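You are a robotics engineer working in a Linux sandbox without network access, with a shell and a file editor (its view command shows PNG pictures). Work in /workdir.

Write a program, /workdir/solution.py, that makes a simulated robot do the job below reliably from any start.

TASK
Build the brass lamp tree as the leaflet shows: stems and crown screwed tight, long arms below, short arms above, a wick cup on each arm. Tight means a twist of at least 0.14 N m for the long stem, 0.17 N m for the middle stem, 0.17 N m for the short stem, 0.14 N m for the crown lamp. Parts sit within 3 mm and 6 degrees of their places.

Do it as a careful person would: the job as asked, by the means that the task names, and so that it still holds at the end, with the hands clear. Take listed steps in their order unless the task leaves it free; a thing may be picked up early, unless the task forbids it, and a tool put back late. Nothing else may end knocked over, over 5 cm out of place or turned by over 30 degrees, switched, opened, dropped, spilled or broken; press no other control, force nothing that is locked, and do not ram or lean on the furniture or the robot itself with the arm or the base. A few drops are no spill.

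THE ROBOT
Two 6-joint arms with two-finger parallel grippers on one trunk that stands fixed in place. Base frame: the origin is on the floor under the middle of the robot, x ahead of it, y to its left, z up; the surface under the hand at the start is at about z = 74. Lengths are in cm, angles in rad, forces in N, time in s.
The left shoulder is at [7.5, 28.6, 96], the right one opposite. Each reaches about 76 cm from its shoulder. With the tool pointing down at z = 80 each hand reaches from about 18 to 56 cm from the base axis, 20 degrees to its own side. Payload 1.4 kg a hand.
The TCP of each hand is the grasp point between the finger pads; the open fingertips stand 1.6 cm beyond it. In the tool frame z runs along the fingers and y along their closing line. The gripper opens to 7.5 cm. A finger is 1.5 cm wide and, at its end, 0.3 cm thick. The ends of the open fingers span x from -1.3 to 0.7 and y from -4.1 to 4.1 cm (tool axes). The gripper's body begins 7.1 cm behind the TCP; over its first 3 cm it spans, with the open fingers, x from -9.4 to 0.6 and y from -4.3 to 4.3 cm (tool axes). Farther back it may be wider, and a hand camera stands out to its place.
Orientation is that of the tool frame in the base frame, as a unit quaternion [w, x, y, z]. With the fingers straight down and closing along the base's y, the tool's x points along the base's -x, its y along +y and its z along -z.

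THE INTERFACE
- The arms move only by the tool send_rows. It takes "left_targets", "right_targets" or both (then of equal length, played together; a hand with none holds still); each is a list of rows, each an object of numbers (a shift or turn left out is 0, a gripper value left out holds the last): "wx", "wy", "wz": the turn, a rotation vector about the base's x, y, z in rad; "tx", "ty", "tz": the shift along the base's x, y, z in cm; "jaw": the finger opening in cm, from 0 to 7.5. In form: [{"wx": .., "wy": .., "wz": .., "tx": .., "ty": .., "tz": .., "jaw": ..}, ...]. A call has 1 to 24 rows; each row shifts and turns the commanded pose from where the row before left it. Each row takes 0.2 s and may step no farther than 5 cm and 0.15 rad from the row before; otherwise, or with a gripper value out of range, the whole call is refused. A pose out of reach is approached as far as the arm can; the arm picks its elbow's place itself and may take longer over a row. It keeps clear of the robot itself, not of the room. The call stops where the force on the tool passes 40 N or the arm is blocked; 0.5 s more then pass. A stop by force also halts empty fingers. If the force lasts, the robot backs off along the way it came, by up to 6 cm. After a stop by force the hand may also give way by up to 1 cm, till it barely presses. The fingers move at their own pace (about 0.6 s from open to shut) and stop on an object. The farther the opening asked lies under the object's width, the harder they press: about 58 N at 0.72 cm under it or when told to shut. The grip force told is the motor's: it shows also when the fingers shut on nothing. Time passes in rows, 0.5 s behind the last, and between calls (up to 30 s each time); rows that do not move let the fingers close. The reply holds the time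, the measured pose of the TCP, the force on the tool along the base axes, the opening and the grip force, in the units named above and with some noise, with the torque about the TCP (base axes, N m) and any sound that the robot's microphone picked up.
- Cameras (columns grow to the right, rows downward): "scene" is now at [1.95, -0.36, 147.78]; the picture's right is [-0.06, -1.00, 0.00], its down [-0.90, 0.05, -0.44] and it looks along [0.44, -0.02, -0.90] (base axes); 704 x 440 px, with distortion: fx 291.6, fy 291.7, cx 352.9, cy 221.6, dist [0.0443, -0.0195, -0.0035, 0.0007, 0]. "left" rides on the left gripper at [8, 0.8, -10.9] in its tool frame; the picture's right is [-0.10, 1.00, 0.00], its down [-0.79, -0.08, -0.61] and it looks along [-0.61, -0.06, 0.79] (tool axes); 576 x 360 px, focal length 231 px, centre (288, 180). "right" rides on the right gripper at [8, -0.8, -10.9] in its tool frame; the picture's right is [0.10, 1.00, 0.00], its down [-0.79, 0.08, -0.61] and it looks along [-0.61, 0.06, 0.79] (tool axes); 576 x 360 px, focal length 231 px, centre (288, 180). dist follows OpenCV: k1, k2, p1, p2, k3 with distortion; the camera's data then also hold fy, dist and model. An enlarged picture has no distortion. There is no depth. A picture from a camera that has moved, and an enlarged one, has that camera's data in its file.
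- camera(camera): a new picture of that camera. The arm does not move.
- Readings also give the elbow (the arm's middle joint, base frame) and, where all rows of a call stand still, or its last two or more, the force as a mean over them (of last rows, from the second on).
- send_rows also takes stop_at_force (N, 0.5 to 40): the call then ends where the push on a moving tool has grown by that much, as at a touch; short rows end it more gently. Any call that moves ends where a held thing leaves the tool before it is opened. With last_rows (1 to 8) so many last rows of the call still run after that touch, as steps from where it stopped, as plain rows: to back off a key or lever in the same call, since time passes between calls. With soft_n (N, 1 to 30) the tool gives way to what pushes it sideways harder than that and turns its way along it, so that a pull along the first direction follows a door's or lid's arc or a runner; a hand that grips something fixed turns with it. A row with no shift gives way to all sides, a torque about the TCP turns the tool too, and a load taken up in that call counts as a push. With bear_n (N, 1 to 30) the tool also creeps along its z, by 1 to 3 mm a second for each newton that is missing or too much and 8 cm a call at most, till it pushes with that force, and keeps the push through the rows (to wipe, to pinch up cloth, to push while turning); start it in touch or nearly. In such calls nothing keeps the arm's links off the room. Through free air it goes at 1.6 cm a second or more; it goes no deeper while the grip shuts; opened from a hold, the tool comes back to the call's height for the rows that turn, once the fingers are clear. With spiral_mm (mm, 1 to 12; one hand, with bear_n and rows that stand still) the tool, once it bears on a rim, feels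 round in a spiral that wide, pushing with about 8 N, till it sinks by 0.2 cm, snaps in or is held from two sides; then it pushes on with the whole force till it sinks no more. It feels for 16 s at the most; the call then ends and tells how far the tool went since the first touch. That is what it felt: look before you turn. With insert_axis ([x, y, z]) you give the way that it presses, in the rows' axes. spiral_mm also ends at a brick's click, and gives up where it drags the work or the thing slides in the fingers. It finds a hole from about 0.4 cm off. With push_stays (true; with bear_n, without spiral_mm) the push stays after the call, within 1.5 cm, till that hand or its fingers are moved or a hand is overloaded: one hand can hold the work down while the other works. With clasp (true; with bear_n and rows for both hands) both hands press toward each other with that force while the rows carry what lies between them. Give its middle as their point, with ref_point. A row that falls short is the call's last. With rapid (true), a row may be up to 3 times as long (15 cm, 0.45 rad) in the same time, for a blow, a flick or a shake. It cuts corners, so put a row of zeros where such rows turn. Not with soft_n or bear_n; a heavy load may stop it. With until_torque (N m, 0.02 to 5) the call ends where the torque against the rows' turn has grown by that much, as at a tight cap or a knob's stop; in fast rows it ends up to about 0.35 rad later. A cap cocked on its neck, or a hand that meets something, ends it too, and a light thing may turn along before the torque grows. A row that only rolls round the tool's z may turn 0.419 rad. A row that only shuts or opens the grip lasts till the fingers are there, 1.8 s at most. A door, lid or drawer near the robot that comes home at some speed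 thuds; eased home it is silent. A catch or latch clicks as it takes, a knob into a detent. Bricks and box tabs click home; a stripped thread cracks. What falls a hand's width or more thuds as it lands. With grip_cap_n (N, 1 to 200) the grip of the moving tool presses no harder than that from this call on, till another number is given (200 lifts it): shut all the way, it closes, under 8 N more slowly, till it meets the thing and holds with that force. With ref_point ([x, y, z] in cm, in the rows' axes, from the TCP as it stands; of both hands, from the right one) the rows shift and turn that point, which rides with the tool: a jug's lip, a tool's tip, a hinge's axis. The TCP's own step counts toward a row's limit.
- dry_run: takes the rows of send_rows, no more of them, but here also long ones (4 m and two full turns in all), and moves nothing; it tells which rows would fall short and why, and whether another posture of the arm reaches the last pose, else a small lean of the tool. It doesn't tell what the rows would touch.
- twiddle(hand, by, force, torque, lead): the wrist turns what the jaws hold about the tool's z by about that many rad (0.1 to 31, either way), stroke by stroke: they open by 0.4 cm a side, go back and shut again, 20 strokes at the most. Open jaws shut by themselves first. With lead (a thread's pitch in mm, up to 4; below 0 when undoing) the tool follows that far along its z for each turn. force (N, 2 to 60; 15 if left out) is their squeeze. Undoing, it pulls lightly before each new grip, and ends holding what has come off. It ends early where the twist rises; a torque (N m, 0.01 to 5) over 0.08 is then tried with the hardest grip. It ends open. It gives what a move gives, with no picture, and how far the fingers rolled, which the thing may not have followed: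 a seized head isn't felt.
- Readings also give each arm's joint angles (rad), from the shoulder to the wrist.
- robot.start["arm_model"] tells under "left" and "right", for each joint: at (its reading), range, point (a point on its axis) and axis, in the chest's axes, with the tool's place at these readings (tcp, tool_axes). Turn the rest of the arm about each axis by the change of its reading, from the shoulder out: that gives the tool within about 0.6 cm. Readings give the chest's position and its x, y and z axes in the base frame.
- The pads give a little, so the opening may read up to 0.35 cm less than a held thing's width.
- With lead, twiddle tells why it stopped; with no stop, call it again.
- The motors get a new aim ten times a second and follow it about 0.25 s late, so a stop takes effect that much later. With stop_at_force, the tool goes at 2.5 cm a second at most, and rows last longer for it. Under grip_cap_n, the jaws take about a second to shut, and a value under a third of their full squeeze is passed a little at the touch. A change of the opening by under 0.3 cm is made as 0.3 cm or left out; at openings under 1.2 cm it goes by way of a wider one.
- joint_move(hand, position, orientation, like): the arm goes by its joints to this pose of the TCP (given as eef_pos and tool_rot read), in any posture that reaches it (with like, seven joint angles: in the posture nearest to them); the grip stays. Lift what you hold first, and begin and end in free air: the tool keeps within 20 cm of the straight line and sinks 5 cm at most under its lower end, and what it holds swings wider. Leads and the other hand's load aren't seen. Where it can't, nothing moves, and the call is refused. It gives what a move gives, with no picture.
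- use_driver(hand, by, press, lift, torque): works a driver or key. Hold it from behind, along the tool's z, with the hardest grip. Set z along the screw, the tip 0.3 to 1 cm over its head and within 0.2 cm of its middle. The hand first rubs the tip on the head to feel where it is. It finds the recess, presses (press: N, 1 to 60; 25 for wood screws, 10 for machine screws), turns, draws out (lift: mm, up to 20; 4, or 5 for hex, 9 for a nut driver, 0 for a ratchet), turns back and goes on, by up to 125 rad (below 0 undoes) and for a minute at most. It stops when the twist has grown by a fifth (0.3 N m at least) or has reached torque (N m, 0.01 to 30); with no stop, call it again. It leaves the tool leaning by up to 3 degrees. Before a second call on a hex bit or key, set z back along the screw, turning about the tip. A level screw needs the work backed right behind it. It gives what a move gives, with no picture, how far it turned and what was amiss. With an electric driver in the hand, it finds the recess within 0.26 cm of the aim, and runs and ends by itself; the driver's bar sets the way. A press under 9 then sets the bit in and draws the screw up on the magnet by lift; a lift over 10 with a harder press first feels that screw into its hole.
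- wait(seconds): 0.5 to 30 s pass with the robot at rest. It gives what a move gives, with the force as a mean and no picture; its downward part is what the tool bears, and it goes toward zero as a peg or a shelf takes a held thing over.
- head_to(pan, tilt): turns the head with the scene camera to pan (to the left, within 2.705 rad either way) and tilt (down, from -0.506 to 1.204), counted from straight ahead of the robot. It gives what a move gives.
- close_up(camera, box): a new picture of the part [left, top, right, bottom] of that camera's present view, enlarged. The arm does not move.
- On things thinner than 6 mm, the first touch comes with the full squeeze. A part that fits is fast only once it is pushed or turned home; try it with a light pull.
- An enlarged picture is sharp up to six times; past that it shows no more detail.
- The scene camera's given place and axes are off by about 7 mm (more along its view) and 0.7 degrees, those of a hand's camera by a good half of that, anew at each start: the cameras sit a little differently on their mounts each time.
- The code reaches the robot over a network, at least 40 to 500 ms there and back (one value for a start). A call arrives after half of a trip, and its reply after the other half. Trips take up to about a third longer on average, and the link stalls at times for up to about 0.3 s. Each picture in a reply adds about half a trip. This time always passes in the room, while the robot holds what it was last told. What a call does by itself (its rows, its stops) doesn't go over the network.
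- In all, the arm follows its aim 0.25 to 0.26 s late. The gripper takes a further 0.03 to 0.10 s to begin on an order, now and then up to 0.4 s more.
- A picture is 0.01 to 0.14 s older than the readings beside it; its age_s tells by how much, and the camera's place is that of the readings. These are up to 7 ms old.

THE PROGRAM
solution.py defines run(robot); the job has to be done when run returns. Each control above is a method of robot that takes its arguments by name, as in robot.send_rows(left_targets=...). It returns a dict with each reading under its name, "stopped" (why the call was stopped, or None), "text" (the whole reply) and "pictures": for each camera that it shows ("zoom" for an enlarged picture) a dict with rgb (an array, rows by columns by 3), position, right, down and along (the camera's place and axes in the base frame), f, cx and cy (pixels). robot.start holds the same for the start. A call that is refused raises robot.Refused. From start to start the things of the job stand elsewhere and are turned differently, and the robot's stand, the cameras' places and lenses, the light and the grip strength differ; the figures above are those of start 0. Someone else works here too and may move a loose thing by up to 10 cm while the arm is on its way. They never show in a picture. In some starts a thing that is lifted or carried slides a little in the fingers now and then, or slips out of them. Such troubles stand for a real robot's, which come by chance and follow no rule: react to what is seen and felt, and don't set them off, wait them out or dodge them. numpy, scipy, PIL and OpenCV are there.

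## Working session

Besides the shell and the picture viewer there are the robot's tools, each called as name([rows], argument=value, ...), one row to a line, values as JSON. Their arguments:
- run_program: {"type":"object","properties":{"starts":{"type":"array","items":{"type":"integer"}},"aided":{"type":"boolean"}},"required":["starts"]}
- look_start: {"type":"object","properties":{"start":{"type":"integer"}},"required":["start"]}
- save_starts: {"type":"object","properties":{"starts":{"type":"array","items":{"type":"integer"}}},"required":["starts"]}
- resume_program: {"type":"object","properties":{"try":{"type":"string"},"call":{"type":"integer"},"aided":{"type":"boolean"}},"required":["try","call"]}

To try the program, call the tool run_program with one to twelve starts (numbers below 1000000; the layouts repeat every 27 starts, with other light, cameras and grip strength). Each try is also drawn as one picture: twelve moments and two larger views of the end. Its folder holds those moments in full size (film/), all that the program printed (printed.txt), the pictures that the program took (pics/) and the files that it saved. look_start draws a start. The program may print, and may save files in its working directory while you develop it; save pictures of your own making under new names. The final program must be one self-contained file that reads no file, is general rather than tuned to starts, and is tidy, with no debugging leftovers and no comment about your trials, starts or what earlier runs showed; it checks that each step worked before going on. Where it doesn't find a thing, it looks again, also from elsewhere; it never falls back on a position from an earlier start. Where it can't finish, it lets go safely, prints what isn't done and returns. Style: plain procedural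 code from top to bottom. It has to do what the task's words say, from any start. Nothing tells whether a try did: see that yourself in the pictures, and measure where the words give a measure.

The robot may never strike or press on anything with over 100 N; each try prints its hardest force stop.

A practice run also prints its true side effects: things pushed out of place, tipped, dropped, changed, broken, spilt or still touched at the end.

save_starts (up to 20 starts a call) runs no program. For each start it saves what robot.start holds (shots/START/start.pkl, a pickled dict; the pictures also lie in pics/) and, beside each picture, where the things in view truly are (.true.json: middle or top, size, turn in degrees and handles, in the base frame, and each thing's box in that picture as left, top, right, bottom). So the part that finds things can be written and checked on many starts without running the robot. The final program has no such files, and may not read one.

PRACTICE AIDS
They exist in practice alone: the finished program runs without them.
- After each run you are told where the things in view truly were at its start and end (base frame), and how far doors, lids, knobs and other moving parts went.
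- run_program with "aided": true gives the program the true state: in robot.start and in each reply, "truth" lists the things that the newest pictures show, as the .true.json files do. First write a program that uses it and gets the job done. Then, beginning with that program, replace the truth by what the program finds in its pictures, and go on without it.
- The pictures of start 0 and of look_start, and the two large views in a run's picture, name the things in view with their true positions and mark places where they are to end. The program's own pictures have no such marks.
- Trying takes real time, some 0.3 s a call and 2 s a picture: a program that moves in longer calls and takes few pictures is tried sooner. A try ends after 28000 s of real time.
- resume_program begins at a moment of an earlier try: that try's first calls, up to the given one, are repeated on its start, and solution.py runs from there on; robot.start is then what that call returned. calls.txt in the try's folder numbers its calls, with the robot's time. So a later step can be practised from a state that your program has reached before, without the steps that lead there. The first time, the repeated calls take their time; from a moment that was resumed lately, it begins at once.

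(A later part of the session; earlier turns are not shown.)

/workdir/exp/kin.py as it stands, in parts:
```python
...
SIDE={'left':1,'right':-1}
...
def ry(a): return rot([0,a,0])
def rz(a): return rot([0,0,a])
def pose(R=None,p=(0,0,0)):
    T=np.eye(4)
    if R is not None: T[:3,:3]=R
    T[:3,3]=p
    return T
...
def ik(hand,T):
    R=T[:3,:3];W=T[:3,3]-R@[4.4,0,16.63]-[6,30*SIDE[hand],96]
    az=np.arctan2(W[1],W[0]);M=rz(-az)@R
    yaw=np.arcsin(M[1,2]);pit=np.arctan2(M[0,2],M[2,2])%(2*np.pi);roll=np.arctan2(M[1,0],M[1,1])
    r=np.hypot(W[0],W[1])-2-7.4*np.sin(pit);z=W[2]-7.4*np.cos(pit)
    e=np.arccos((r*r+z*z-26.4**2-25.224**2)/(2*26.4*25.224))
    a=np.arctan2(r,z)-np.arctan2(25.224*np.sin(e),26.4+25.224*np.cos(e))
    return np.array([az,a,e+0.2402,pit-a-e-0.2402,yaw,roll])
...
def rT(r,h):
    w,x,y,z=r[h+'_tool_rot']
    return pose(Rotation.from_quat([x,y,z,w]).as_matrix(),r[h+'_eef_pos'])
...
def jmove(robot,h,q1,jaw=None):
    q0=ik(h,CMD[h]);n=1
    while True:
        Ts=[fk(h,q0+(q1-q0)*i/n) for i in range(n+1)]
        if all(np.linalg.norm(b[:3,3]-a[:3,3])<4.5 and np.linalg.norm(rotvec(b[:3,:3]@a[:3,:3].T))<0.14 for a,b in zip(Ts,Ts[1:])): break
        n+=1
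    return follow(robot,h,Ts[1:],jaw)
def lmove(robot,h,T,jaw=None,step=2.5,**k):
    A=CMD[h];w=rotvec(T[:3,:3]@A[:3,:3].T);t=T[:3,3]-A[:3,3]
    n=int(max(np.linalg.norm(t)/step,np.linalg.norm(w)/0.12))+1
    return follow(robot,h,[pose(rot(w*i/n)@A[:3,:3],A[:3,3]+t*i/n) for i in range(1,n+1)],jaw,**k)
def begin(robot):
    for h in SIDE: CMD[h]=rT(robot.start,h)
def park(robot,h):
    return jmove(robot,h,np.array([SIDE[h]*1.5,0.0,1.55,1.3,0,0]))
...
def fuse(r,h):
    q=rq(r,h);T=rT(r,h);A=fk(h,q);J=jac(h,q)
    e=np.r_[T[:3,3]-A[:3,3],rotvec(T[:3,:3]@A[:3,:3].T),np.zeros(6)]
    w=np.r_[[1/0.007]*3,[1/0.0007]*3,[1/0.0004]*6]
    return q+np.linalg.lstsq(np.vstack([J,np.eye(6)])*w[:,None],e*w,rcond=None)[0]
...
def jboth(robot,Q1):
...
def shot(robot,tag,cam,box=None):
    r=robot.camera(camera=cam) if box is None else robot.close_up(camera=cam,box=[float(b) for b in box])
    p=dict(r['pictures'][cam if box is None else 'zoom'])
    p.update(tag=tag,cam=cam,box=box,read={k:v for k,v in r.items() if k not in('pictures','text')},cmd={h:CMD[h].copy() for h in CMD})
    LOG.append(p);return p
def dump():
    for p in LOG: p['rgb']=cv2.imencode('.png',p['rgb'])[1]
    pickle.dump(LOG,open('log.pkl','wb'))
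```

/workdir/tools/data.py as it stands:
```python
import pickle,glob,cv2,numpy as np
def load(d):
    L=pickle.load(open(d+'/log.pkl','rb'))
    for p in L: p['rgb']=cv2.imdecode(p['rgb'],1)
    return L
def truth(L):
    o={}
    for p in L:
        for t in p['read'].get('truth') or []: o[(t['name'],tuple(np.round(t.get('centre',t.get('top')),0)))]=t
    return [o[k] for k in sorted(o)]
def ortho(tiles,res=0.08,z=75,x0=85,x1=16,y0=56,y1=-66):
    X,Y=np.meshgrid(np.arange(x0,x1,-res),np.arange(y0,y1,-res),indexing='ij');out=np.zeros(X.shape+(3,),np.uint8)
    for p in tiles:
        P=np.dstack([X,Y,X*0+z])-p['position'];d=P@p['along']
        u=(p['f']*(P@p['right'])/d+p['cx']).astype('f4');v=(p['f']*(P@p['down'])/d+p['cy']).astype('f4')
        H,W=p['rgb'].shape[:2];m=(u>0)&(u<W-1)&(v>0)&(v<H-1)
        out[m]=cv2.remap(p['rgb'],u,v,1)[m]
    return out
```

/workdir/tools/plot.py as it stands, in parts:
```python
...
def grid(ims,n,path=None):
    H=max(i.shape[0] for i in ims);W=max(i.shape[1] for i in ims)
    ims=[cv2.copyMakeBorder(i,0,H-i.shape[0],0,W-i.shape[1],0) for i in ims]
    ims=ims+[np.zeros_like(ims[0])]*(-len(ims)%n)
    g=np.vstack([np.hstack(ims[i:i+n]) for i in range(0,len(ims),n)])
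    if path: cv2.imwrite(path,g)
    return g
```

run_program(starts=[1,2,3,4,6,7,8,9,10,11,12,13], aided=true)

```text
start 1: the program ran to its end; ended at 47 s after 47 calls; force stops 0; side effects: none; picture: runs/007_start1/film.png
truly, at the start (base frame, cm): lamp foot middle [52.5, -8.9, 76.4], turned -161.0 degrees; four-slot hub middle [49.8, 31.4, 74.9], turned -27.0 degrees; long lamp arm middle [68.2, -13.6, 75.4], turned -177.0 degrees; wick cup middle [67.2, 2.0, 75.4], turned -7.0 degrees; long lamp arm middle [68.4, -45.8, 75.4], turned -131.0 degrees; wick cup middle [39.3, -21.3, 75.4], turned -102.0 degrees; long lamp arm middle [50.5, -50.9, 75.4], turned -179.0 degrees; wick cup middle [29.2, -40.3, 75.4], turned 156.0 degrees; long lamp arm middle [40.6, -32.0, 75.4], turned 179.0 degrees; wick cup middle [47.9, -43.3, 75.4], turned 74.0 degrees; three-slot hub middle [39.0, 39.1, 74.9], turned -72.0 degrees; short lamp arm middle [67.3, -24.4, 75.2], turned 86.0 degrees; wick cup middle [39.2, -39.4, 75.4], turned -127.0 degrees; short lamp arm middle [33.5, -24.7, 75.2], turned 178.0 degrees; wick cup middle [40.1, -49.9, 75.4], turned 0.0 degrees; short lamp arm middle [68.2, -36.9, 75.2], turned -109.0 degrees
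truly, at the end (base frame, cm): lamp foot middle [52.5, -8.9, 76.4], turned -161.0 degrees; four-slot hub middle [49.8, 31.4, 74.9], turned -27.0 degrees; long lamp arm middle [68.2, -13.6, 75.4], turned -177.0 degrees; long lamp arm middle [68.4, -45.8, 75.4], turned -131.0 degrees; three-slot hub middle [39.0, 39.1, 74.9], turned -72.0 degrees; short lamp arm middle [67.3, -24.4, 75.2], turned 86.0 degrees; short lamp arm middle [68.2, -36.9, 75.2], turned -109.0 degrees; long stem middle [35.9, 0.3, 75.3], turned 19.0 degrees; middle stem middle [34.4, 6.8, 75.2], turned -41.0 degrees; short stem middle [38.5, 18.2, 75.1], turned -153.0 degrees; crown lamp middle [53.4, 4.0, 76.7], turned 31.0 degrees

start 2: the program ran to its end; ended at 43 s after 47 calls; force stops 0; side effects: none; picture: runs/007_start2/film.png
truly, at the start (base frame, cm): lamp foot middle [42.1, 27.8, 76.4], turned -146.0 degrees; four-slot hub middle [54.7, 9.8, 74.9], turned 90.0 degrees; long lamp arm middle [67.1, -31.5, 75.4], turned 39.0 degrees; wick cup middle [67.1, -1.7, 75.4], turned -30.0 degrees; long lamp arm middle [48.1, -44.1, 75.4], turned -144.0 degrees; wick cup middle [67.0, -22.2, 75.4], turned 129.0 degrees; long lamp arm middle [41.3, -10.1, 75.4], turned 135.0 degrees; wick cup middle [50.3, 1.5, 75.4], turned 140.0 degrees; long lamp arm middle [69.0, -9.0, 75.4], turned -139.0 degrees; wick cup middle [40.0, -34.3, 75.4], turned 2.0 degrees; three-slot hub middle [67.7, 13.6, 74.9], turned -97.0 degrees; short lamp arm middle [41.0, -24.2, 75.2], turned 6.0 degrees; wick cup middle [41.1, 1.0, 75.4], turned 42.0 degrees; short lamp arm middle [62.1, -48.9, 75.2], turned 51.0 degrees; wick cup middle [38.6, 7.9, 75.4], turned -171.0 degrees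; short lamp arm middle [47.4, -35.9, 75.2], turned -169.0 degrees
truly, at the end (base frame, cm): four-slot hub middle [54.7, 9.8, 74.9], turned 90.0 degrees; long lamp arm middle [67.1, -31.5, 75.4], turned 39.0 degrees; wick cup middle [67.1, -1.7, 75.4], turned -30.0 degrees; wick cup middle [67.0, -22.2, 75.4], turned 129.0 degrees; wick cup middle [50.3, 1.5, 75.4], turned 140.0 degrees; long lamp arm middle [69.0, -9.0, 75.4], turned -139.0 degrees; three-slot hub middle [67.7, 13.6, 74.9], turned -97.0 degrees; long stem middle [46.0, 41.1, 75.3], turned 5.0 degrees; middle stem middle [59.4, -0.3, 75.2], turned -52.0 degrees; short stem middle [64.8, 36.4, 75.1], turned -151.0 degrees; crown lamp middle [51.6, 43.4, 76.7], turned -159.0 degrees

start 3: the program ran to its end; ended at 46 s after 47 calls; force stops 0; side effects: none; picture: runs/007_start3/film.png
truly, at the start (base frame, cm): lamp foot middle [40.3, 9.7, 76.4], turned -60.0 degrees; four-slot hub middle [30.3, 42.4, 74.9], turned 132.0 degrees; long lamp arm middle [58.7, -34.3, 75.4], turned -106.0 degrees; wick cup middle [29.3, -4.2, 75.4], turned 20.0 degrees; long lamp arm middle [39.6, -39.3, 75.4], turned -170.0 degrees; wick cup middle [55.1, 2.9, 75.4], turned 122.0 degrees; long lamp arm middle [56.6, -12.1, 75.4], turned -77.0 degrees; wick cup middle [51.8, -42.6, 75.4], turned -133.0 degrees; long lamp arm middle [26.3, 4.0, 75.4], turned 135.0 degrees; wick cup middle [29.1, -27.9, 75.4], turned 133.0 degrees; three-slot hub middle [38.0, 32.0, 74.9], turned -146.0 degrees; short lamp arm middle [42.9, -18.5, 75.3], turned -121.0 degrees; wick cup middle [27.1, -18.7, 75.4], turned -116.0 degrees; short lamp arm middle [39.8, -8.7, 75.0], turned 150.0 degrees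; wick cup middle [33.5, -21.2, 75.4], turned -1.0 degrees; short lamp arm middle [23.1, -34.6, 75.2], turned -106.0 degrees
truly, at the end (base frame, cm): four-slot hub middle [30.3, 42.4, 74.9], turned 132.0 degrees; wick cup middle [55.1, 2.9, 75.4], turned 122.0 degrees; three-slot hub middle [38.0, 32.0, 74.9], turned -146.0 degrees; long stem middle [66.4, 38.4, 75.3], turned 45.0 degrees; middle stem middle [54.9, 21.8, 76.1], turned 1.0 degrees; crown lamp middle [47.5, 41.2, 76.7], turned 19.0 degrees

start 4: the program ran to its end; ended at 44 s after 47 calls; force stops 0; side effects: none; picture: runs/007_start4/film.png
truly, at the start (base frame, cm): lamp foot middle [43.4, -5.0, 76.4], turned -179.0 degrees; four-slot hub middle [44.4, 22.2, 74.9], turned 80.0 degrees; long lamp arm middle [53.7, -21.6, 75.9], turned -20.0 degrees; wick cup middle [42.4, -15.6, 75.4], turned 66.0 degrees; long lamp arm middle [67.0, -27.4, 75.4], turned -110.0 degrees; wick cup middle [31.9, -32.7, 75.4], turned -21.0 degrees; long lamp arm middle [55.6, -41.3, 76.2], turned -118.0 degrees; wick cup middle [46.3, -29.1, 75.4], turned 100.0 degrees; long lamp arm middle [67.8, -43.4, 75.4], turned 112.0 degrees; wick cup middle [32.3, -51.7, 75.4], turned -94.0 degrees; three-slot hub middle [32.0, 2.1, 74.9], turned -164.0 degrees; short lamp arm middle [43.6, -52.1, 75.2], turned 89.0 degrees; wick cup middle [61.7, -0.8, 75.4], turned -129.0 degrees; short lamp arm middle [51.8, -54.6, 75.2], turned 102.0 degrees; wick cup middle [33.2, -5.1, 75.4], turned 159.0 degrees; short lamp arm middle [56.2, -51.7, 75.2], turned 100.0 degrees
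truly, at the end (base frame, cm): lamp foot middle [43.4, -5.0, 76.4], turned -179.0 degrees; four-slot hub middle [44.4, 22.2, 74.9], turned 80.0 degrees; long lamp arm middle [53.7, -21.6, 75.9], turned -20.0 degrees; wick cup middle [42.4, -15.6, 75.4], turned 66.0 degrees; long lamp arm middle [67.0, -27.4, 75.4], turned -110.0 degrees; long lamp arm middle [55.6, -41.3, 76.2], turned -118.0 degrees; long lamp arm middle [67.8, -43.4, 75.4], turned 112.0 degrees; three-slot hub middle [32.0, 2.1, 74.9], turned -164.0 degrees; wick cup middle [33.2, -5.1, 75.4], turned 159.0 degrees; long stem middle [59.2, 29.3, 75.4], turned -2.0 degrees; middle stem middle [50.8, 9.4, 75.2], turned 107.0 degrees; short stem middle [34.6, 11.8, 75.1], turned -50.0 degrees; crown lamp middle [39.3, 31.7, 76.7], turned -8.0 degrees

start 6: the program ran to its end; ended at 51 s after 47 calls; force stops 0; side effects: none; picture: runs/007_start6/film.png
truly, at the start (base frame, cm): lamp foot middle [52.6, 1.8, 76.4], turned 140.0 degrees; four-slot hub middle [42.8, 24.7, 74.9], turned 126.0 degrees; long lamp arm middle [62.1, -41.5, 75.4], turned 76.0 degrees; wick cup middle [40.3, -11.5, 75.4], turned 54.0 degrees; long lamp arm middle [47.4, -16.5, 75.4], turned -105.0 degrees; wick cup middle [41.3, -26.5, 75.4], turned 43.0 degrees; long lamp arm middle [31.2, -8.6, 75.4], turned 127.0 degrees; wick cup middle [29.3, -19.6, 75.4], turned -122.0 degrees; long lamp arm middle [60.4, -51.2, 75.4], turned -144.0 degrees; wick cup middle [44.7, -53.2, 75.4], turned 169.0 degrees; three-slot hub middle [70.1, 19.2, 74.9], turned -31.0 degrees; short lamp arm middle [60.9, -16.6, 75.2], turned 69.0 degrees; wick cup middle [37.8, -46.3, 75.4], turned 32.0 degrees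; short lamp arm middle [53.3, -37.1, 75.3], turned -89.0 degrees; wick cup middle [65.5, -26.5, 75.4], turned 43.0 degrees; short lamp arm middle [25.1, -38.4, 75.2], turned 3.0 degrees
truly, at the end (base frame, cm): lamp foot middle [52.6, 1.8, 76.4], turned 140.0 degrees; four-slot hub middle [42.8, 24.7, 74.9], turned 126.0 degrees; wick cup middle [40.3, -11.5, 75.4], turned 54.0 degrees; long lamp arm middle [47.4, -16.5, 75.4], turned -105.0 degrees; wick cup middle [41.3, -26.5, 75.4], turned 43.0 degrees; long lamp arm middle [31.2, -8.6, 75.4], turned 127.0 degrees; wick cup middle [29.3, -19.6, 75.4], turned -122.0 degrees; three-slot hub middle [70.1, 19.2, 74.9], turned -31.0 degrees; wick cup middle [32.0, -28.0, 75.4], turned -81.0 degrees; long stem middle [31.1, 22.3, 75.3], turned -100.0 degrees; middle stem middle [45.7, 14.7, 75.2], turned 60.0 degrees; crown lamp middle [33.2, 7.4, 76.7], turned -48.0 degrees

start 7: the program ran to its end; ended at 49 s after 48 calls; force stops 0; side effects: none; picture: runs/007_start7/film.png
truly, at the start (base frame, cm): lamp foot middle [57.5, -5.0, 76.4], turned -90.0 degrees; four-slot hub middle [42.8, 11.2, 74.9], turned 171.0 degrees; long lamp arm middle [46.2, -6.9, 75.4], turned -88.0 degrees; wick cup middle [44.6, -30.6, 75.4], turned -112.0 degrees; wick cup middle [37.6, -8.7, 75.4], turned -29.0 degrees; long lamp arm middle [70.2, -9.9, 75.4], turned 142.0 degrees; wick cup middle [49.3, -23.3, 75.4], turned -102.0 degrees; long lamp arm middle [58.1, -35.5, 75.9], turned -61.0 degrees; wick cup middle [52.0, -55.8, 75.4], turned 134.0 degrees; three-slot hub middle [55.5, 23.1, 74.9], turned 23.0 degrees; short lamp arm middle [69.6, -31.1, 75.2], turned 83.0 degrees; wick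 cup middle [35.2, -24.5, 75.4], turned 66.0 degrees; short lamp arm middle [35.2, -39.8, 75.2], turned 99.0 degrees; wick cup middle [37.1, -2.1, 75.4], turned -89.0 degrees; short lamp arm middle [56.2, -46.6, 74.5], turned -14.0 degrees; wick cup middle [40.7, -40.2, 75.4], turned -30.0 degrees
truly, at the end (base frame, cm): lamp foot middle [57.5, -5.0, 76.4], turned -90.0 degrees; four-slot hub middle [42.8, 11.2, 74.9], turned 171.0 degrees; three-slot hub middle [55.5, 23.1, 74.9], turned 23.0 degrees; long stem middle [64.3, 5.6, 75.3], turned 62.0 degrees

start 8: the program ran to its end; ended at 39 s after 47 calls; force stops 0; side effects: none; picture: runs/007_start8/film.png
truly, at the start (base frame, cm): lamp foot middle [53.2, -5.2, 76.4], turned 2.0 degrees; four-slot hub middle [33.7, -9.1, 74.9], turned -34.0 degrees; long lamp arm middle [68.4, -25.7, 75.4], turned -82.0 degrees; wick cup middle [43.1, -16.2, 75.4], turned 129.0 degrees; wick cup middle [64.0, -11.9, 75.4], turned -32.0 degrees; long lamp arm middle [31.8, -17.6, 75.4], turned -129.0 degrees; wick cup middle [32.3, -41.3, 75.4], turned 8.0 degrees; long lamp arm middle [65.2, -1.9, 75.4], turned -89.0 degrees; wick cup middle [61.8, -56.3, 75.4], turned 41.0 degrees; three-slot hub middle [37.1, 13.2, 74.9], turned 52.0 degrees; short lamp arm middle [49.3, -38.1, 75.2], turned -176.0 degrees; wick cup middle [36.0, -28.1, 75.4], turned -104.0 degrees; short lamp arm middle [53.8, -20.2, 75.1], turned 29.0 degrees; wick cup middle [39.5, -47.2, 75.4], turned 2.0 degrees; short lamp arm middle [47.3, -26.2, 75.2], turned 99.0 degrees; wick cup middle [42.5, -41.1, 75.4], turned 173.0 degrees
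truly, at the end (base frame, cm): lamp foot middle [53.2, -5.2, 76.4], turned 2.0 degrees; long lamp arm middle [68.4, -25.7, 75.4], turned -82.0 degrees; wick cup middle [64.0, -11.9, 75.4], turned -32.0 degrees; long lamp arm middle [65.2, -1.9, 75.4], turned -89.0 degrees; three-slot hub middle [37.1, 13.2, 74.9], turned 52.0 degrees; short lamp arm middle [53.8, -20.2, 75.1], turned 29.0 degrees; middle stem middle [49.2, 7.3, 75.2], turned -95.0 degrees; short stem middle [46.4, 28.0, 75.1], turned 97.0 degrees

start 9: the program ran to its end; ended at 49 s after 47 calls; force stops 0; side effects: none; picture: runs/007_start9/film.png
truly, at the start (base frame, cm): lamp foot middle [51.5, 2.8, 76.4], turned -106.0 degrees; four-slot hub middle [48.4, 20.0, 74.9], turned 60.0 degrees; long lamp arm middle [52.3, -8.3, 75.9], turned -21.0 degrees; wick cup middle [31.7, -2.8, 75.4], turned -135.0 degrees; long lamp arm middle [68.8, 12.8, 75.4], turned 170.0 degrees; wick cup middle [68.0, -23.9, 75.4], turned 135.0 degrees; long lamp arm middle [49.7, -28.8, 74.5], turned -83.0 degrees; wick cup middle [69.0, 4.5, 75.4], turned -74.0 degrees; long lamp arm middle [41.1, -25.8, 75.4], turned -49.0 degrees; wick cup middle [41.6, -11.2, 75.4], turned -90.0 degrees; three-slot hub middle [31.8, 5.6, 74.9], turned 172.0 degrees; short lamp arm middle [69.8, -15.2, 75.2], turned 176.0 degrees; wick cup middle [33.3, -26.1, 75.4], turned 50.0 degrees; short lamp arm middle [69.4, -30.6, 75.2], turned -166.0 degrees; wick cup middle [45.9, -38.2, 75.4], turned -95.0 degrees; short lamp arm middle [54.8, -42.0, 75.2], turned 56.0 degrees
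truly, at the end (base frame, cm): lamp foot middle [51.5, 2.8, 76.4], turned -106.0 degrees; four-slot hub middle [48.4, 20.0, 74.9], turned 60.0 degrees; long lamp arm middle [52.3, -8.3, 75.9], turned -21.0 degrees; wick cup middle [31.7, -2.8, 75.4], turned -135.0 degrees; long lamp arm middle [68.8, 12.8, 75.4], turned 170.0 degrees; wick cup middle [68.0, -23.9, 75.4], turned 135.0 degrees; wick cup middle [69.0, 4.5, 75.4], turned -74.0 degrees; three-slot hub middle [31.8, 5.6, 74.9], turned 172.0 degrees; short lamp arm middle [69.8, -15.2, 75.2], turned 176.0 degrees; wick cup middle [33.3, -26.1, 75.4], turned 50.0 degrees; short lamp arm middle [69.4, -30.6, 75.2], turned -166.0 degrees; wick cup middle [34.9, -11.4, 75.4], turned 141.0 degrees; long stem middle [60.4, 22.8, 75.3], turned 33.0 degrees; middle stem middle [57.6, 28.4, 76.1], turned 52.0 degrees; short stem middle [67.7, 21.3, 75.1], turned 93.0 degrees; crown lamp middle [45.8, 42.5, 76.7], turned -61.0 degrees

start 10: the program ran to its end; ended at 63 s after 48 calls; force stops 0; side effects: none; picture: runs/007_start10/film.png
truly, at the start (base frame, cm): lamp foot middle [41.1, -6.6, 76.4], turned 169.0 degrees; four-slot hub middle [38.6, -26.7, 74.9], turned 7.0 degrees; long lamp arm middle [63.4, -24.4, 75.4], turned -9.0 degrees; wick cup middle [52.9, -6.4, 75.4], turned 75.0 degrees; long lamp arm middle [46.1, -24.5, 74.9], turned -115.0 degrees; wick cup middle [65.5, -9.4, 75.4], turned 163.0 degrees; long lamp arm middle [37.2, -48.4, 75.4], turned -42.0 degrees; wick cup middle [37.4, -34.5, 75.4], turned 163.0 degrees; three-slot hub middle [33.6, 11.9, 74.9], turned -136.0 degrees; short lamp arm middle [61.1, -19.5, 75.2], turned 164.0 degrees; wick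 cup middle [29.9, -22.4, 75.4], turned 122.0 degrees; short lamp arm middle [62.1, -34.2, 75.2], turned 160.0 degrees; wick cup middle [28.4, -3.5, 75.4], turned -18.0 degrees; short lamp arm middle [61.8, -43.7, 75.2], turned 147.0 degrees; wick cup middle [28.1, -40.3, 75.4], turned -90.0 degrees; long stem middle [46.4, 2.6, 75.3], turned -147.0 degrees
truly, at the end (base frame, cm): lamp foot middle [41.1, -6.6, 76.4], turned 169.0 degrees; wick cup middle [52.9, -6.4, 75.4], turned 75.0 degrees; three-slot hub middle [33.6, 11.9, 74.9], turned -136.0 degrees; wick cup middle [29.9, -22.4, 75.4], turned 122.0 degrees; wick cup middle [28.4, -3.5, 75.4], turned -18.0 degrees; long stem middle [46.4, 2.6, 75.3], turned -147.0 degrees; middle stem middle [45.8, 15.1, 75.2], turned -178.0 degrees; short stem middle [38.6, 21.2, 75.1], turned 163.0 degrees; crown lamp middle [55.1, 4.6, 76.7], turned 59.0 degrees

start 11: the program ran to its end; ended at 62 s after 48 calls; force stops 0; side effects: none; picture: runs/007_start11/film.png
truly, at the start (base frame, cm): lamp foot middle [46.2, 5.5, 76.4], turned 95.0 degrees; four-slot hub middle [44.7, 20.8, 74.9], turned -44.0 degrees; long lamp arm middle [52.6, -4.8, 75.4], turned 177.0 degrees; wick cup middle [50.3, -47.7, 75.4], turned 110.0 degrees; long lamp arm middle [62.5, -11.6, 75.4], turned 94.0 degrees; wick cup middle [25.5, 2.6, 75.4], turned 153.0 degrees; long lamp arm middle [45.9, -17.8, 75.7], turned 116.0 degrees; wick cup middle [36.7, -31.6, 75.4], turned 51.0 degrees; long lamp arm middle [64.1, 14.5, 75.4], turned 151.0 degrees; wick cup middle [27.2, -16.3, 75.4], turned 26.0 degrees; three-slot hub middle [34.3, 7.1, 74.9], turned -45.0 degrees; short lamp arm middle [53.4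, -30.1, 76.0], turned -81.0 degrees; wick cup middle [64.4, -20.8, 75.4], turned -67.0 degrees; short lamp arm middle [61.2, -29.6, 74.5], turned -144.0 degrees; wick cup middle [34.2, -14.7, 75.4], turned 76.0 degrees; short lamp arm middle [55.2, -40.5, 75.2], turned 174.0 degrees
truly, at the end (base frame, cm): middle stem middle [59.0, 21.3, 75.4], turned -47.0 degrees; crown lamp middle [30.4, 36.6, 76.7], turned 36.0 degrees

start 12: the program ran to its end; ended at 66 s after 47 calls; force stops 0; side effects: none; picture: runs/007_start12/film.png
truly, at the start (base frame, cm): lamp foot middle [58.7, 17.1, 76.4], turned -107.0 degrees; four-slot hub middle [50.4, 4.7, 74.9], turned -165.0 degrees; long lamp arm middle [73.5, -29.9, 75.4], turned -34.0 degrees; wick cup middle [43.1, 13.8, 75.4], turned -34.0 degrees; long lamp arm middle [67.2, -34.1, 75.4], turned -99.0 degrees; wick cup middle [38.2, -18.2, 75.4], turned -139.0 degrees; long lamp arm middle [72.2, 0.6, 75.4], turned -138.0 degrees; wick cup middle [44.9, -6.0, 75.4], turned 35.0 degrees; long lamp arm middle [56.6, -24.5, 74.7], turned -106.0 degrees; wick cup middle [36.8, -11.6, 75.4], turned 172.0 degrees; three-slot hub middle [41.3, 34.9, 74.9], turned -121.0 degrees; short lamp arm middle [55.9, -35.0, 75.2], turned 22.0 degrees; wick cup middle [48.3, -13.2, 75.4], turned 87.0 degrees; short lamp arm middle [53.1, -6.2, 75.2], turned 158.0 degrees; wick cup middle [47.3, -25.6, 75.4], turned 6.0 degrees; short lamp arm middle [41.0, -31.3, 75.2], turned -102.0 degrees
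truly, at the end (base frame, cm): lamp foot middle [58.7, 17.1, 76.4], turned -107.0 degrees; four-slot hub middle [50.4, 4.7, 74.9], turned -165.0 degrees; wick cup middle [43.1, 13.8, 75.4], turned -34.0 degrees; long lamp arm middle [72.2, 0.6, 75.4], turned -138.0 degrees; three-slot hub middle [41.3, 34.9, 74.9], turned -121.0 degrees; wick cup middle [73.6, -18.2, 75.4], turned -158.0 degrees; long stem middle [54.1, 40.3, 75.4], turned 125.0 degrees; middle stem middle [73.3, 35.3, 75.2], turned -73.0 degrees; crown lamp middle [44.1, 45.9, 76.7], turned -82.0 degrees

start 13: the program ran to its end; ended at 46 s after 48 calls; force stops 0; side effects: none; picture: runs/007_start13/film.png
truly, at the start (base frame, cm): lamp foot middle [48.7, 3.7, 76.4], turned 157.0 degrees; four-slot hub middle [33.9, 4.7, 74.9], turned 24.0 degrees; long lamp arm middle [67.5, 7.2, 75.4], turned 108.0 degrees; wick cup middle [42.9, -8.1, 75.4], turned -4.0 degrees; long lamp arm middle [65.1, -22.3, 75.4], turned 48.0 degrees; wick cup middle [79.0, -34.3, 75.4], turned -178.0 degrees; long lamp arm middle [61.2, -46.3, 75.4], turned -91.0 degrees; wick cup middle [35.8, -4.1, 75.4], turned -91.0 degrees; long lamp arm middle [33.0, -12.1, 75.4], turned -99.0 degrees; wick cup middle [41.1, -38.6, 75.4], turned -115.0 degrees; three-slot hub middle [65.6, 17.9, 74.9], turned -93.0 degrees; short lamp arm middle [52.0, -45.8, 75.2], turned -108.0 degrees; wick cup middle [68.6, -11.6, 75.4], turned -149.0 degrees; short lamp arm middle [55.2, -27.5, 75.4], turned -33.0 degrees; wick cup middle [45.2, -28.9, 75.4], turned 111.0 degrees; short lamp arm middle [38.9, -26.8, 75.2], turned -93.0 degrees
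truly, at the end (base frame, cm): lamp foot middle [48.7, 3.7, 76.4], turned 157.0 degrees; long lamp arm middle [67.5, 7.2, 75.4], turned 108.0 degrees; three-slot hub middle [65.6, 17.9, 74.9], turned -93.0 degrees; long stem middle [48.7, 32.6, 75.3], turned 108.0 degrees; crown lamp middle [51.7, 43.0, 76.7], turned 95.0 degrees
```

```bash
cd /workdir; python3 -c "
import sys;sys.path.insert(0,'tools')
from data import *
from plot import grid
seen=set();ims=[]
for s in (3,4,8,10,12,13):
    L=load(f'runs/007_start{s}')
    for t in truth(L):
        if ('stem' in t['name'] or 'crown' in t['name']) and (t['name'],t['tilt']) not in seen: print(t);seen.add((t['name'],t['tilt']))
    ims.append(cv2.resize(ortho([p for p in L if p['tag']=='tile'])[...,::-1],None,fx=.5,fy=.5,interpolation=cv2.INTER_AREA))
grid(ims,2,'pics/m.png')
"
```

```text
{'name': 'crown lamp', 'centre': [47.5, 41.2, 76.7], 'size': [5.6, 5.3, 5.5], 'yaw': 19.0, 'tilt': 0, 'foot_top_z': [74.0, 79.5]}
{'name': 'long stem', 'centre': [66.4, 38.4, 75.3], 'size': [2.8, 2.8, 9.2], 'yaw': 45.0, 'tilt': 96, 'foot_top_z': [72.9, 77.7]}
{'name': 'middle stem', 'centre': [54.9, 21.8, 76.1], 'size': [2.4, 2.4, 8.2], 'yaw': 1.0, 'tilt': 93, 'foot_top_z': [74.5, 77.7]}
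{'name': 'short stem', 'centre': [54.6, -5.0, 75.1], 'size': [2.2, 2.2, 4.6], 'yaw': 1.0, 'tilt': 87, 'foot_top_z': [73.5, 76.6]}
{'name': 'long stem', 'centre': [59.2, 29.3, 75.4], 'size': [2.8, 2.8, 9.2], 'yaw': -2.0, 'tilt': 90, 'foot_top_z': [73.7, 77.0]}
{'name': 'short stem', 'centre': [46.4, 28.0, 75.1], 'size': [2.2, 2.2, 4.6], 'yaw': 97.0, 'tilt': 88, 'foot_top_z': [73.9, 76.2]}
```

View /workdir/pics/m.png

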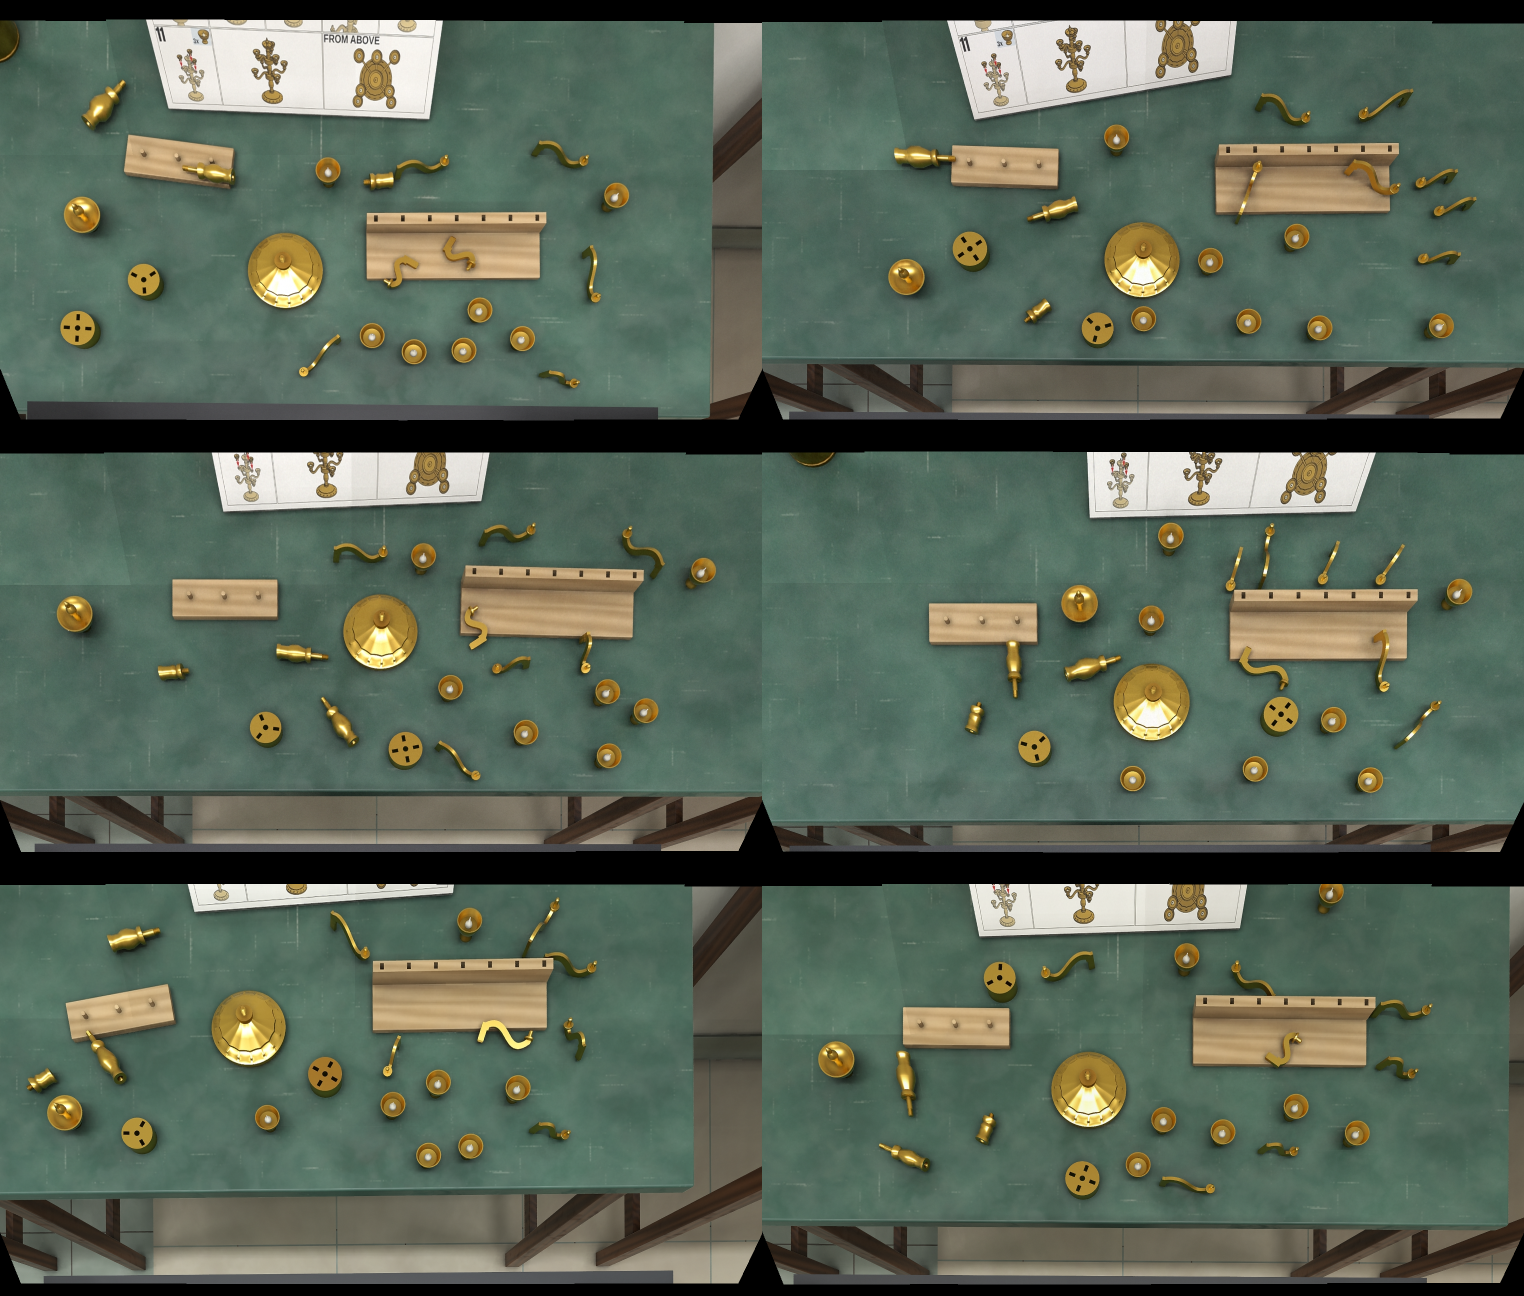

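```bash
cd /workdir; cat > exp/e4.py <<'E'
def proj(p,X):
    P=np.asarray(X)-p['position'];d=P@p['along']
    return np.array([p['f']*(P@p['right'])/d+p['cx'],p['f']*(P@p['down'])/d+p['cy']]),d
def photo(robot,h,tag,X,size,elev,dist,azoff=0):
    X=np.array(X,float);az=np.arctan2(X[1]-30*SIDE[h],X[0]-6)+azoff
    d=rz(az)@[np.cos(elev),0,-np.sin(elev)]
    R=rz(az)@ry(np.pi-(np.pi/2-elev-0.40))
    T=pose(R,X-d*dist-R@[8,0.8*SIDE[h],-10.9])
    q=ik(h,T);print(tag,q,T[:3,3])
    if not np.isfinite(q).all() or abs(q[3])>1.53 or q[2]>3.0: print('skip');return
    U=T.copy();U[2,3]=max(U[2,3],88)
    jmove(robot,h,ik(h,U));lmove(robot,h,T);robot.wait(seconds=0.5)
    p=shot(robot,tag+'_w',h);c,z=proj(p,X);s=size*p['f']/z
    im=p['rgb'].astype(float);m=((im[...,0]>1.7*im[...,2])&(im[...,0]>im[...,1]*0.95)).astype('u1')
    n,lab,st,ce=cv2.connectedComponentsWithStats(m)
    ce=st[:,:2]+st[:,2:4]/2
    k=min([i for i in range(1,n) if st[i,4]>150],key=lambda i:np.linalg.norm(ce[i]-c))
    if np.linalg.norm(ce[k]-c)<35: c=ce[k];s=max(st[k,2]/1.6,st[k,3])*1.2
    s=max(s,60)
    shot(robot,tag,h,[c[0]-.8*s,max(c[1]-.5*s,0),c[0]+.8*s,max(c[1]-.5*s,0)+s])
    lmove(robot,h,U)
def run(robot):
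    begin(robot)
    x=robot.start['left_eef_pos'][0]
    P={h:np.array([SIDE[h]*1.5,0.0,1.55,1.3,0,0]) for h in SIDE}
    jboth(robot,P)
    T=robot.start['truth'];foot=T[0]['centre']
    if abs(foot[0]-52.6)<.1:
        photo(robot,'left','long',[31.1,22.3,75.3],9,1.25,21)
        photo(robot,'left','mid',[45.7,14.7,75.3],9,1.25,21)
        photo(robot,'left','hub4',[42.8,24.7,75.3],6,1.3,21)
        photo(robot,'left','hub4s',[42.8,24.7,75.3],6,0.6,23)
        photo(robot,'left','crownt',[33.2,7.4,77],7,1.0,21)
    if abs(foot[0]-47.7)<.1:
        photo(robot,'right','larm',[56.6,-44.5,74.5],9,1.0,21)
        photo(robot,'right','cups',[53.7,-50,75.4],4,0.22,22)
        photo(robot,'right','cupt',[36.8,-33.7,75.4],4,1.2,21)
        photo(robot,'right','sarmu',[44.8,-40.6,75.4],6,0.6,21)
        photo(robot,'right','larmu',[45.9,-14.8,75.4],9,1.2,21)
    if abs(foot[0]-57.5)<.1:
        photo(robot,'right','sarm',[56.2,-46.6,74.5],6,1.0,21)
        park(robot,'right')
        photo(robot,'left','foots',[57.5,-5,76.4],10,0.2,25)
        photo(robot,'left','foott',[57.5,-5,76.4],10,0.6,22)
        photo(robot,'left','hub3',[55.5,23.1,75.4],6,1.0,21)
    if abs(foot[0]-53.2)<.1:
        photo(robot,'left','short',[46.4,28,75.1],5,1.25,21)
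        photo(robot,'left','crowns',[53.5,43,76.7],6,0.15,23)
        photo(robot,'left','hub3t',[37.1,13.2,75.4],6,1.3,21)
    if abs(foot[0]-54.7)<.1:
        robot.head_to(pan=0,tilt=0.9);p=shot(robot,'wide','scene')
        for k,(yaw,roll,pit,jaw) in enumerate([(1.4,0,0.9,7.5),(1.4,1.57,0.9,7.5),(1.4,-1.57,0.9,7.5),(1.4,0,0.9,0),(1.4,1.57,0.9,0),(1.4,-1.57,0.9,0),(0,0,-0.6,3),(0,1.57,-0.6,3)]):
            q=np.array([0.5,0.1,1.7,pit,yaw,roll])
            jmove(robot,'right',q,jaw);r=robot.wait(seconds=1)
            c,z=proj(p,(rT(r,'right')@[-2,0,-11,1])[:3]);s=(24 if yaw else 34)*p['f']/z
            shot(robot,'grip%d'%k,'scene',[c[0]-.8*s,max(c[1]-.5*s,0),c[0]+.8*s,max(c[1]-.5*s,0)+s]).update(q=fuse(r,'right'),jaw=r['right_gripper_width'])
            if k in (0,3,6): shot(robot,'fing%d'%k,'right',[178,110,398,248])['jaw']=r['right_gripper_width']
    dump()
E
cat exp/kin.py exp/e4.py > solution.py
```

```text
(no output)
```

run_program(starts=[0,5,6,7,8], aided=true)

```text
start 0: the program ran to its end; ended at 63 s after 30 calls; force stops 0; side effects: none; picture: runs/008_start0/film.png
truly, at the start (base frame, cm): lamp foot middle [54.7, 0.5, 76.4], turned -87.0 degrees; four-slot hub middle [66.3, 27.1, 74.9], turned -12.0 degrees; long lamp arm middle [65.4, 5.7, 75.4], turned 54.0 degrees; wick cup middle [51.0, -10.9, 75.4], turned -21.0 degrees; long lamp arm middle [34.3, 1.9, 75.4], turned 154.0 degrees; wick cup middle [46.4, -44.8, 75.4], turned 95.0 degrees; long lamp arm middle [49.8, -21.6, 75.7], turned -178.0 degrees; wick cup middle [28.6, -5.0, 75.4], turned 0.0 degrees; long lamp arm middle [55.9, -16.0, 75.0], turned 85.0 degrees; wick cup middle [35.8, -36.2, 75.4], turned -179.0 degrees; three-slot hub middle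 [57.4, 11.0, 74.9], turned -90.0 degrees; short lamp arm middle [31.3, -25.8, 75.2], turned 101.0 degrees; wick cup middle [41.8, -36.8, 75.4], turned 92.0 degrees; short lamp arm middle [66.9, -10.9, 75.2], turned -57.0 degrees; wick cup middle [42.2, -30.5, 75.4], turned 32.0 degrees; short lamp arm middle [53.9, -44.4, 75.0], turned -144.0 degrees
truly, at the end (base frame, cm): lamp foot middle [54.7, 0.5, 76.4], turned -87.0 degrees; four-slot hub middle [66.3, 27.1, 74.9], turned -12.0 degrees; long lamp arm middle [65.4, 5.7, 75.4], turned 54.0 degrees; wick cup middle [51.0, -10.9, 75.4], turned -21.0 degrees; long lamp arm middle [34.3, 1.9, 75.4], turned 154.0 degrees; wick cup middle [46.4, -44.8, 75.4], turned 95.0 degrees; long lamp arm middle [49.8, -21.6, 75.7], turned -178.0 degrees; wick cup middle [28.6, -5.0, 75.4], turned 0.0 degrees; long lamp arm middle [55.9, -16.0, 75.0], turned 85.0 degrees; wick cup middle [35.8, -36.2, 75.4], turned -179.0 degrees; three-slot hub middle [57.4, 11.0, 74.9], turned -90.0 degrees; short lamp arm middle [31.3, -25.8, 75.2], turned 101.0 degrees; wick cup middle [41.8, -36.8, 75.4], turned 92.0 degrees; short lamp arm middle [66.9, -10.9, 75.2], turned -57.0 degrees; wick cup middle [42.2, -30.5, 75.4], turned 32.0 degrees; short lamp arm middle [53.9, -44.4, 75.0], turned -144.0 degrees

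start 5: the simulator could not run this start; take another

start 6: the program ran to its end; ended at 33 s after 31 calls; force stops 0; side effects: none; picture: runs/008_start6/film.png
truly, at the start (base frame, cm): lamp foot middle [52.6, 1.8, 76.4], turned 140.0 degrees; four-slot hub middle [42.8, 24.7, 74.9], turned 126.0 degrees; long lamp arm middle [62.1, -41.5, 75.4], turned 76.0 degrees; wick cup middle [40.3, -11.5, 75.4], turned 54.0 degrees; long lamp arm middle [47.4, -16.5, 75.4], turned -105.0 degrees; wick cup middle [41.3, -26.5, 75.4], turned 43.0 degrees; long lamp arm middle [31.2, -8.6, 75.4], turned 127.0 degrees; wick cup middle [29.3, -19.6, 75.4], turned -122.0 degrees; long lamp arm middle [60.4, -51.2, 75.4], turned -144.0 degrees; wick cup middle [44.7, -53.2, 75.4], turned 169.0 degrees; three-slot hub middle [70.1, 19.2, 74.9], turned -31.0 degrees; short lamp arm middle [60.9, -16.6, 75.2], turned 69.0 degrees; wick cup middle [37.8, -46.3, 75.4], turned 32.0 degrees; short lamp arm middle [53.3, -37.1, 75.3], turned -89.0 degrees; wick cup middle [65.5, -26.5, 75.4], turned 43.0 degrees; short lamp arm middle [25.1, -38.4, 75.2], turned 3.0 degrees
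truly, at the end (base frame, cm): lamp foot middle [52.6, 1.8, 76.4], turned 140.0 degrees; four-slot hub middle [42.8, 24.7, 74.9], turned 126.0 degrees; long lamp arm middle [62.1, -41.5, 75.4], turned 76.0 degrees; wick cup middle [40.3, -11.5, 75.4], turned 54.0 degrees; long lamp arm middle [47.4, -16.5, 75.4], turned -105.0 degrees; wick cup middle [41.3, -26.5, 75.4], turned 43.0 degrees; long lamp arm middle [31.2, -8.6, 75.4], turned 127.0 degrees; wick cup middle [29.3, -19.6, 75.4], turned -122.0 degrees; long lamp arm middle [60.4, -51.2, 75.4], turned -144.0 degrees; wick cup middle [44.7, -53.2, 75.4], turned 169.0 degrees; three-slot hub middle [70.1, 19.2, 74.9], turned -31.0 degrees; short lamp arm middle [60.9, -16.6, 75.2], turned 69.0 degrees; wick cup middle [37.8, -46.3, 75.4], turned 32.0 degrees; short lamp arm middle [53.3, -37.1, 75.3], turned -89.0 degrees; wick cup middle [65.5, -26.5, 75.4], turned 43.0 degrees; short lamp arm middle [25.1, -38.4, 75.2], turned 3.0 degrees
long [-0.322  0.372  1.993  0.856 -0.002 -0.025] [31.335 21.391 83.73 ]
mid [-0.384  1.004  0.92   1.297 -0.001 -0.016] [45.87  13.777 83.73 ]
hub4 [-0.161  0.822  1.272  1.178 -0.002 -0.018] [43.588 23.778 83.695]
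hub4s [-0.174  0.013  2.503  0.054  0.017 -0.026] [36.389 24.815 83.437]
crownt [-0.716  0.36   1.901  0.709  0.004 -0.022] [31.45   7.814 85.289]

start 7: the simulator could not run this start; take another

start 8: the program ran to its end; ended at 22 s after 19 calls; force stops 0; side effects: none; picture: runs/008_start8/film.png
truly, at the start (base frame, cm): lamp foot middle [53.2, -5.2, 76.4], turned 2.0 degrees; four-slot hub middle [33.7, -9.1, 74.9], turned -34.0 degrees; long lamp arm middle [68.4, -25.7, 75.4], turned -82.0 degrees; wick cup middle [43.1, -16.2, 75.4], turned 129.0 degrees; wick cup middle [64.0, -11.9, 75.4], turned -32.0 degrees; long lamp arm middle [31.8, -17.6, 75.4], turned -129.0 degrees; wick cup middle [32.3, -41.3, 75.4], turned 8.0 degrees; long lamp arm middle [65.2, -1.9, 75.4], turned -89.0 degrees; wick cup middle [61.8, -56.3, 75.4], turned 41.0 degrees; three-slot hub middle [37.1, 13.2, 74.9], turned 52.0 degrees; short lamp arm middle [49.3, -38.1, 75.2], turned -176.0 degrees; wick cup middle [36.0, -28.1, 75.4], turned -104.0 degrees; short lamp arm middle [53.8, -20.2, 75.1], turned 29.0 degrees; wick cup middle [39.5, -47.2, 75.4], turned 2.0 degrees; short lamp arm middle [47.3, -26.2, 75.2], turned 99.0 degrees; wick cup middle [42.5, -41.1, 75.4], turned 173.0 degrees
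truly, at the end (base frame, cm): lamp foot middle [53.2, -5.2, 76.4], turned 2.0 degrees; four-slot hub middle [33.7, -9.1, 74.9], turned -34.0 degrees; long lamp arm middle [68.4, -25.7, 75.4], turned -82.0 degrees; wick cup middle [43.1, -16.2, 75.4], turned 129.0 degrees; long lamp arm middle [65.6, -47.1, 75.4], turned 42.0 degrees; wick cup middle [64.0, -11.9, 75.4], turned -32.0 degrees; long lamp arm middle [31.8, -17.6, 75.4], turned -129.0 degrees; wick cup middle [32.3, -41.3, 75.4], turned 8.0 degrees; long lamp arm middle [65.2, -1.9, 75.4], turned -89.0 degrees; wick cup middle [61.8, -56.3, 75.4], turned 41.0 degrees; three-slot hub middle [37.1, 13.2, 74.9], turned 52.0 degrees; short lamp arm middle [49.3, -38.1, 75.2], turned -176.0 degrees; wick cup middle [36.0, -28.1, 75.4], turned -104.0 degrees; short lamp arm middle [53.8, -20.2, 75.1], turned 29.0 degrees; wick cup middle [39.5, -47.2, 75.4], turned 2.0 degrees; short lamp arm middle [47.3, -26.2, 75.2], turned 99.0 degrees
short [-0.067  0.895  1.131  1.195 -0.001 -0.017] [46.851 27.177 83.53 ]
crowns [ 0.239  0.37   2.593 -0.842  0.024 -0.015] [44.772 39.782 81.26 ]
hub3t [-0.514  0.746  1.402  1.123 -0.002 -0.019] [37.522 12.063 83.795]
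```

```bash
cd /workdir; python3 -c "
import sys;sys.path.insert(0,'tools')
from data import *
from plot import grid
ims=[]
for s in (5,6,7,8):
    for p in load(f'runs/008_start{s}'):
        if p['box'] is not None: ims.append(cv2.putText(p['rgb'][...,::-1].copy(),p['tag'],(5,20),0,.6,(255,255,255)))
cv2.imwrite('pics/m.png',cv2.resize(grid(ims,4),None,fx=.75,fy=.75,interpolation=3))
cv2.imwrite('pics/m2.png',cv2.resize(grid([p['rgb'][...,::-1] for p in load('runs/008_start0') if 'grip' in p['tag'] or p['tag']=='fing3'],3),None,fx=.8,fy=.8,interpolation=3))
"
```

```text
Traceback (most recent call last):
  File "<string>", line 7, in <module>
    for p in load(f'runs/008_start{s}'):
             ~~~~^^^^^^^^^^^^^^^^^^^^^^
  File "/workdir/tools/data.py", line 3, in load
    L=pickle.load(open(d+'/log.pkl','rb'))
                  ~~~~^^^^^^^^^^^^^^^^^^^
FileNotFoundError: [Errno 2] No such file or directory: 'runs/008_start5/log.pkl'
```

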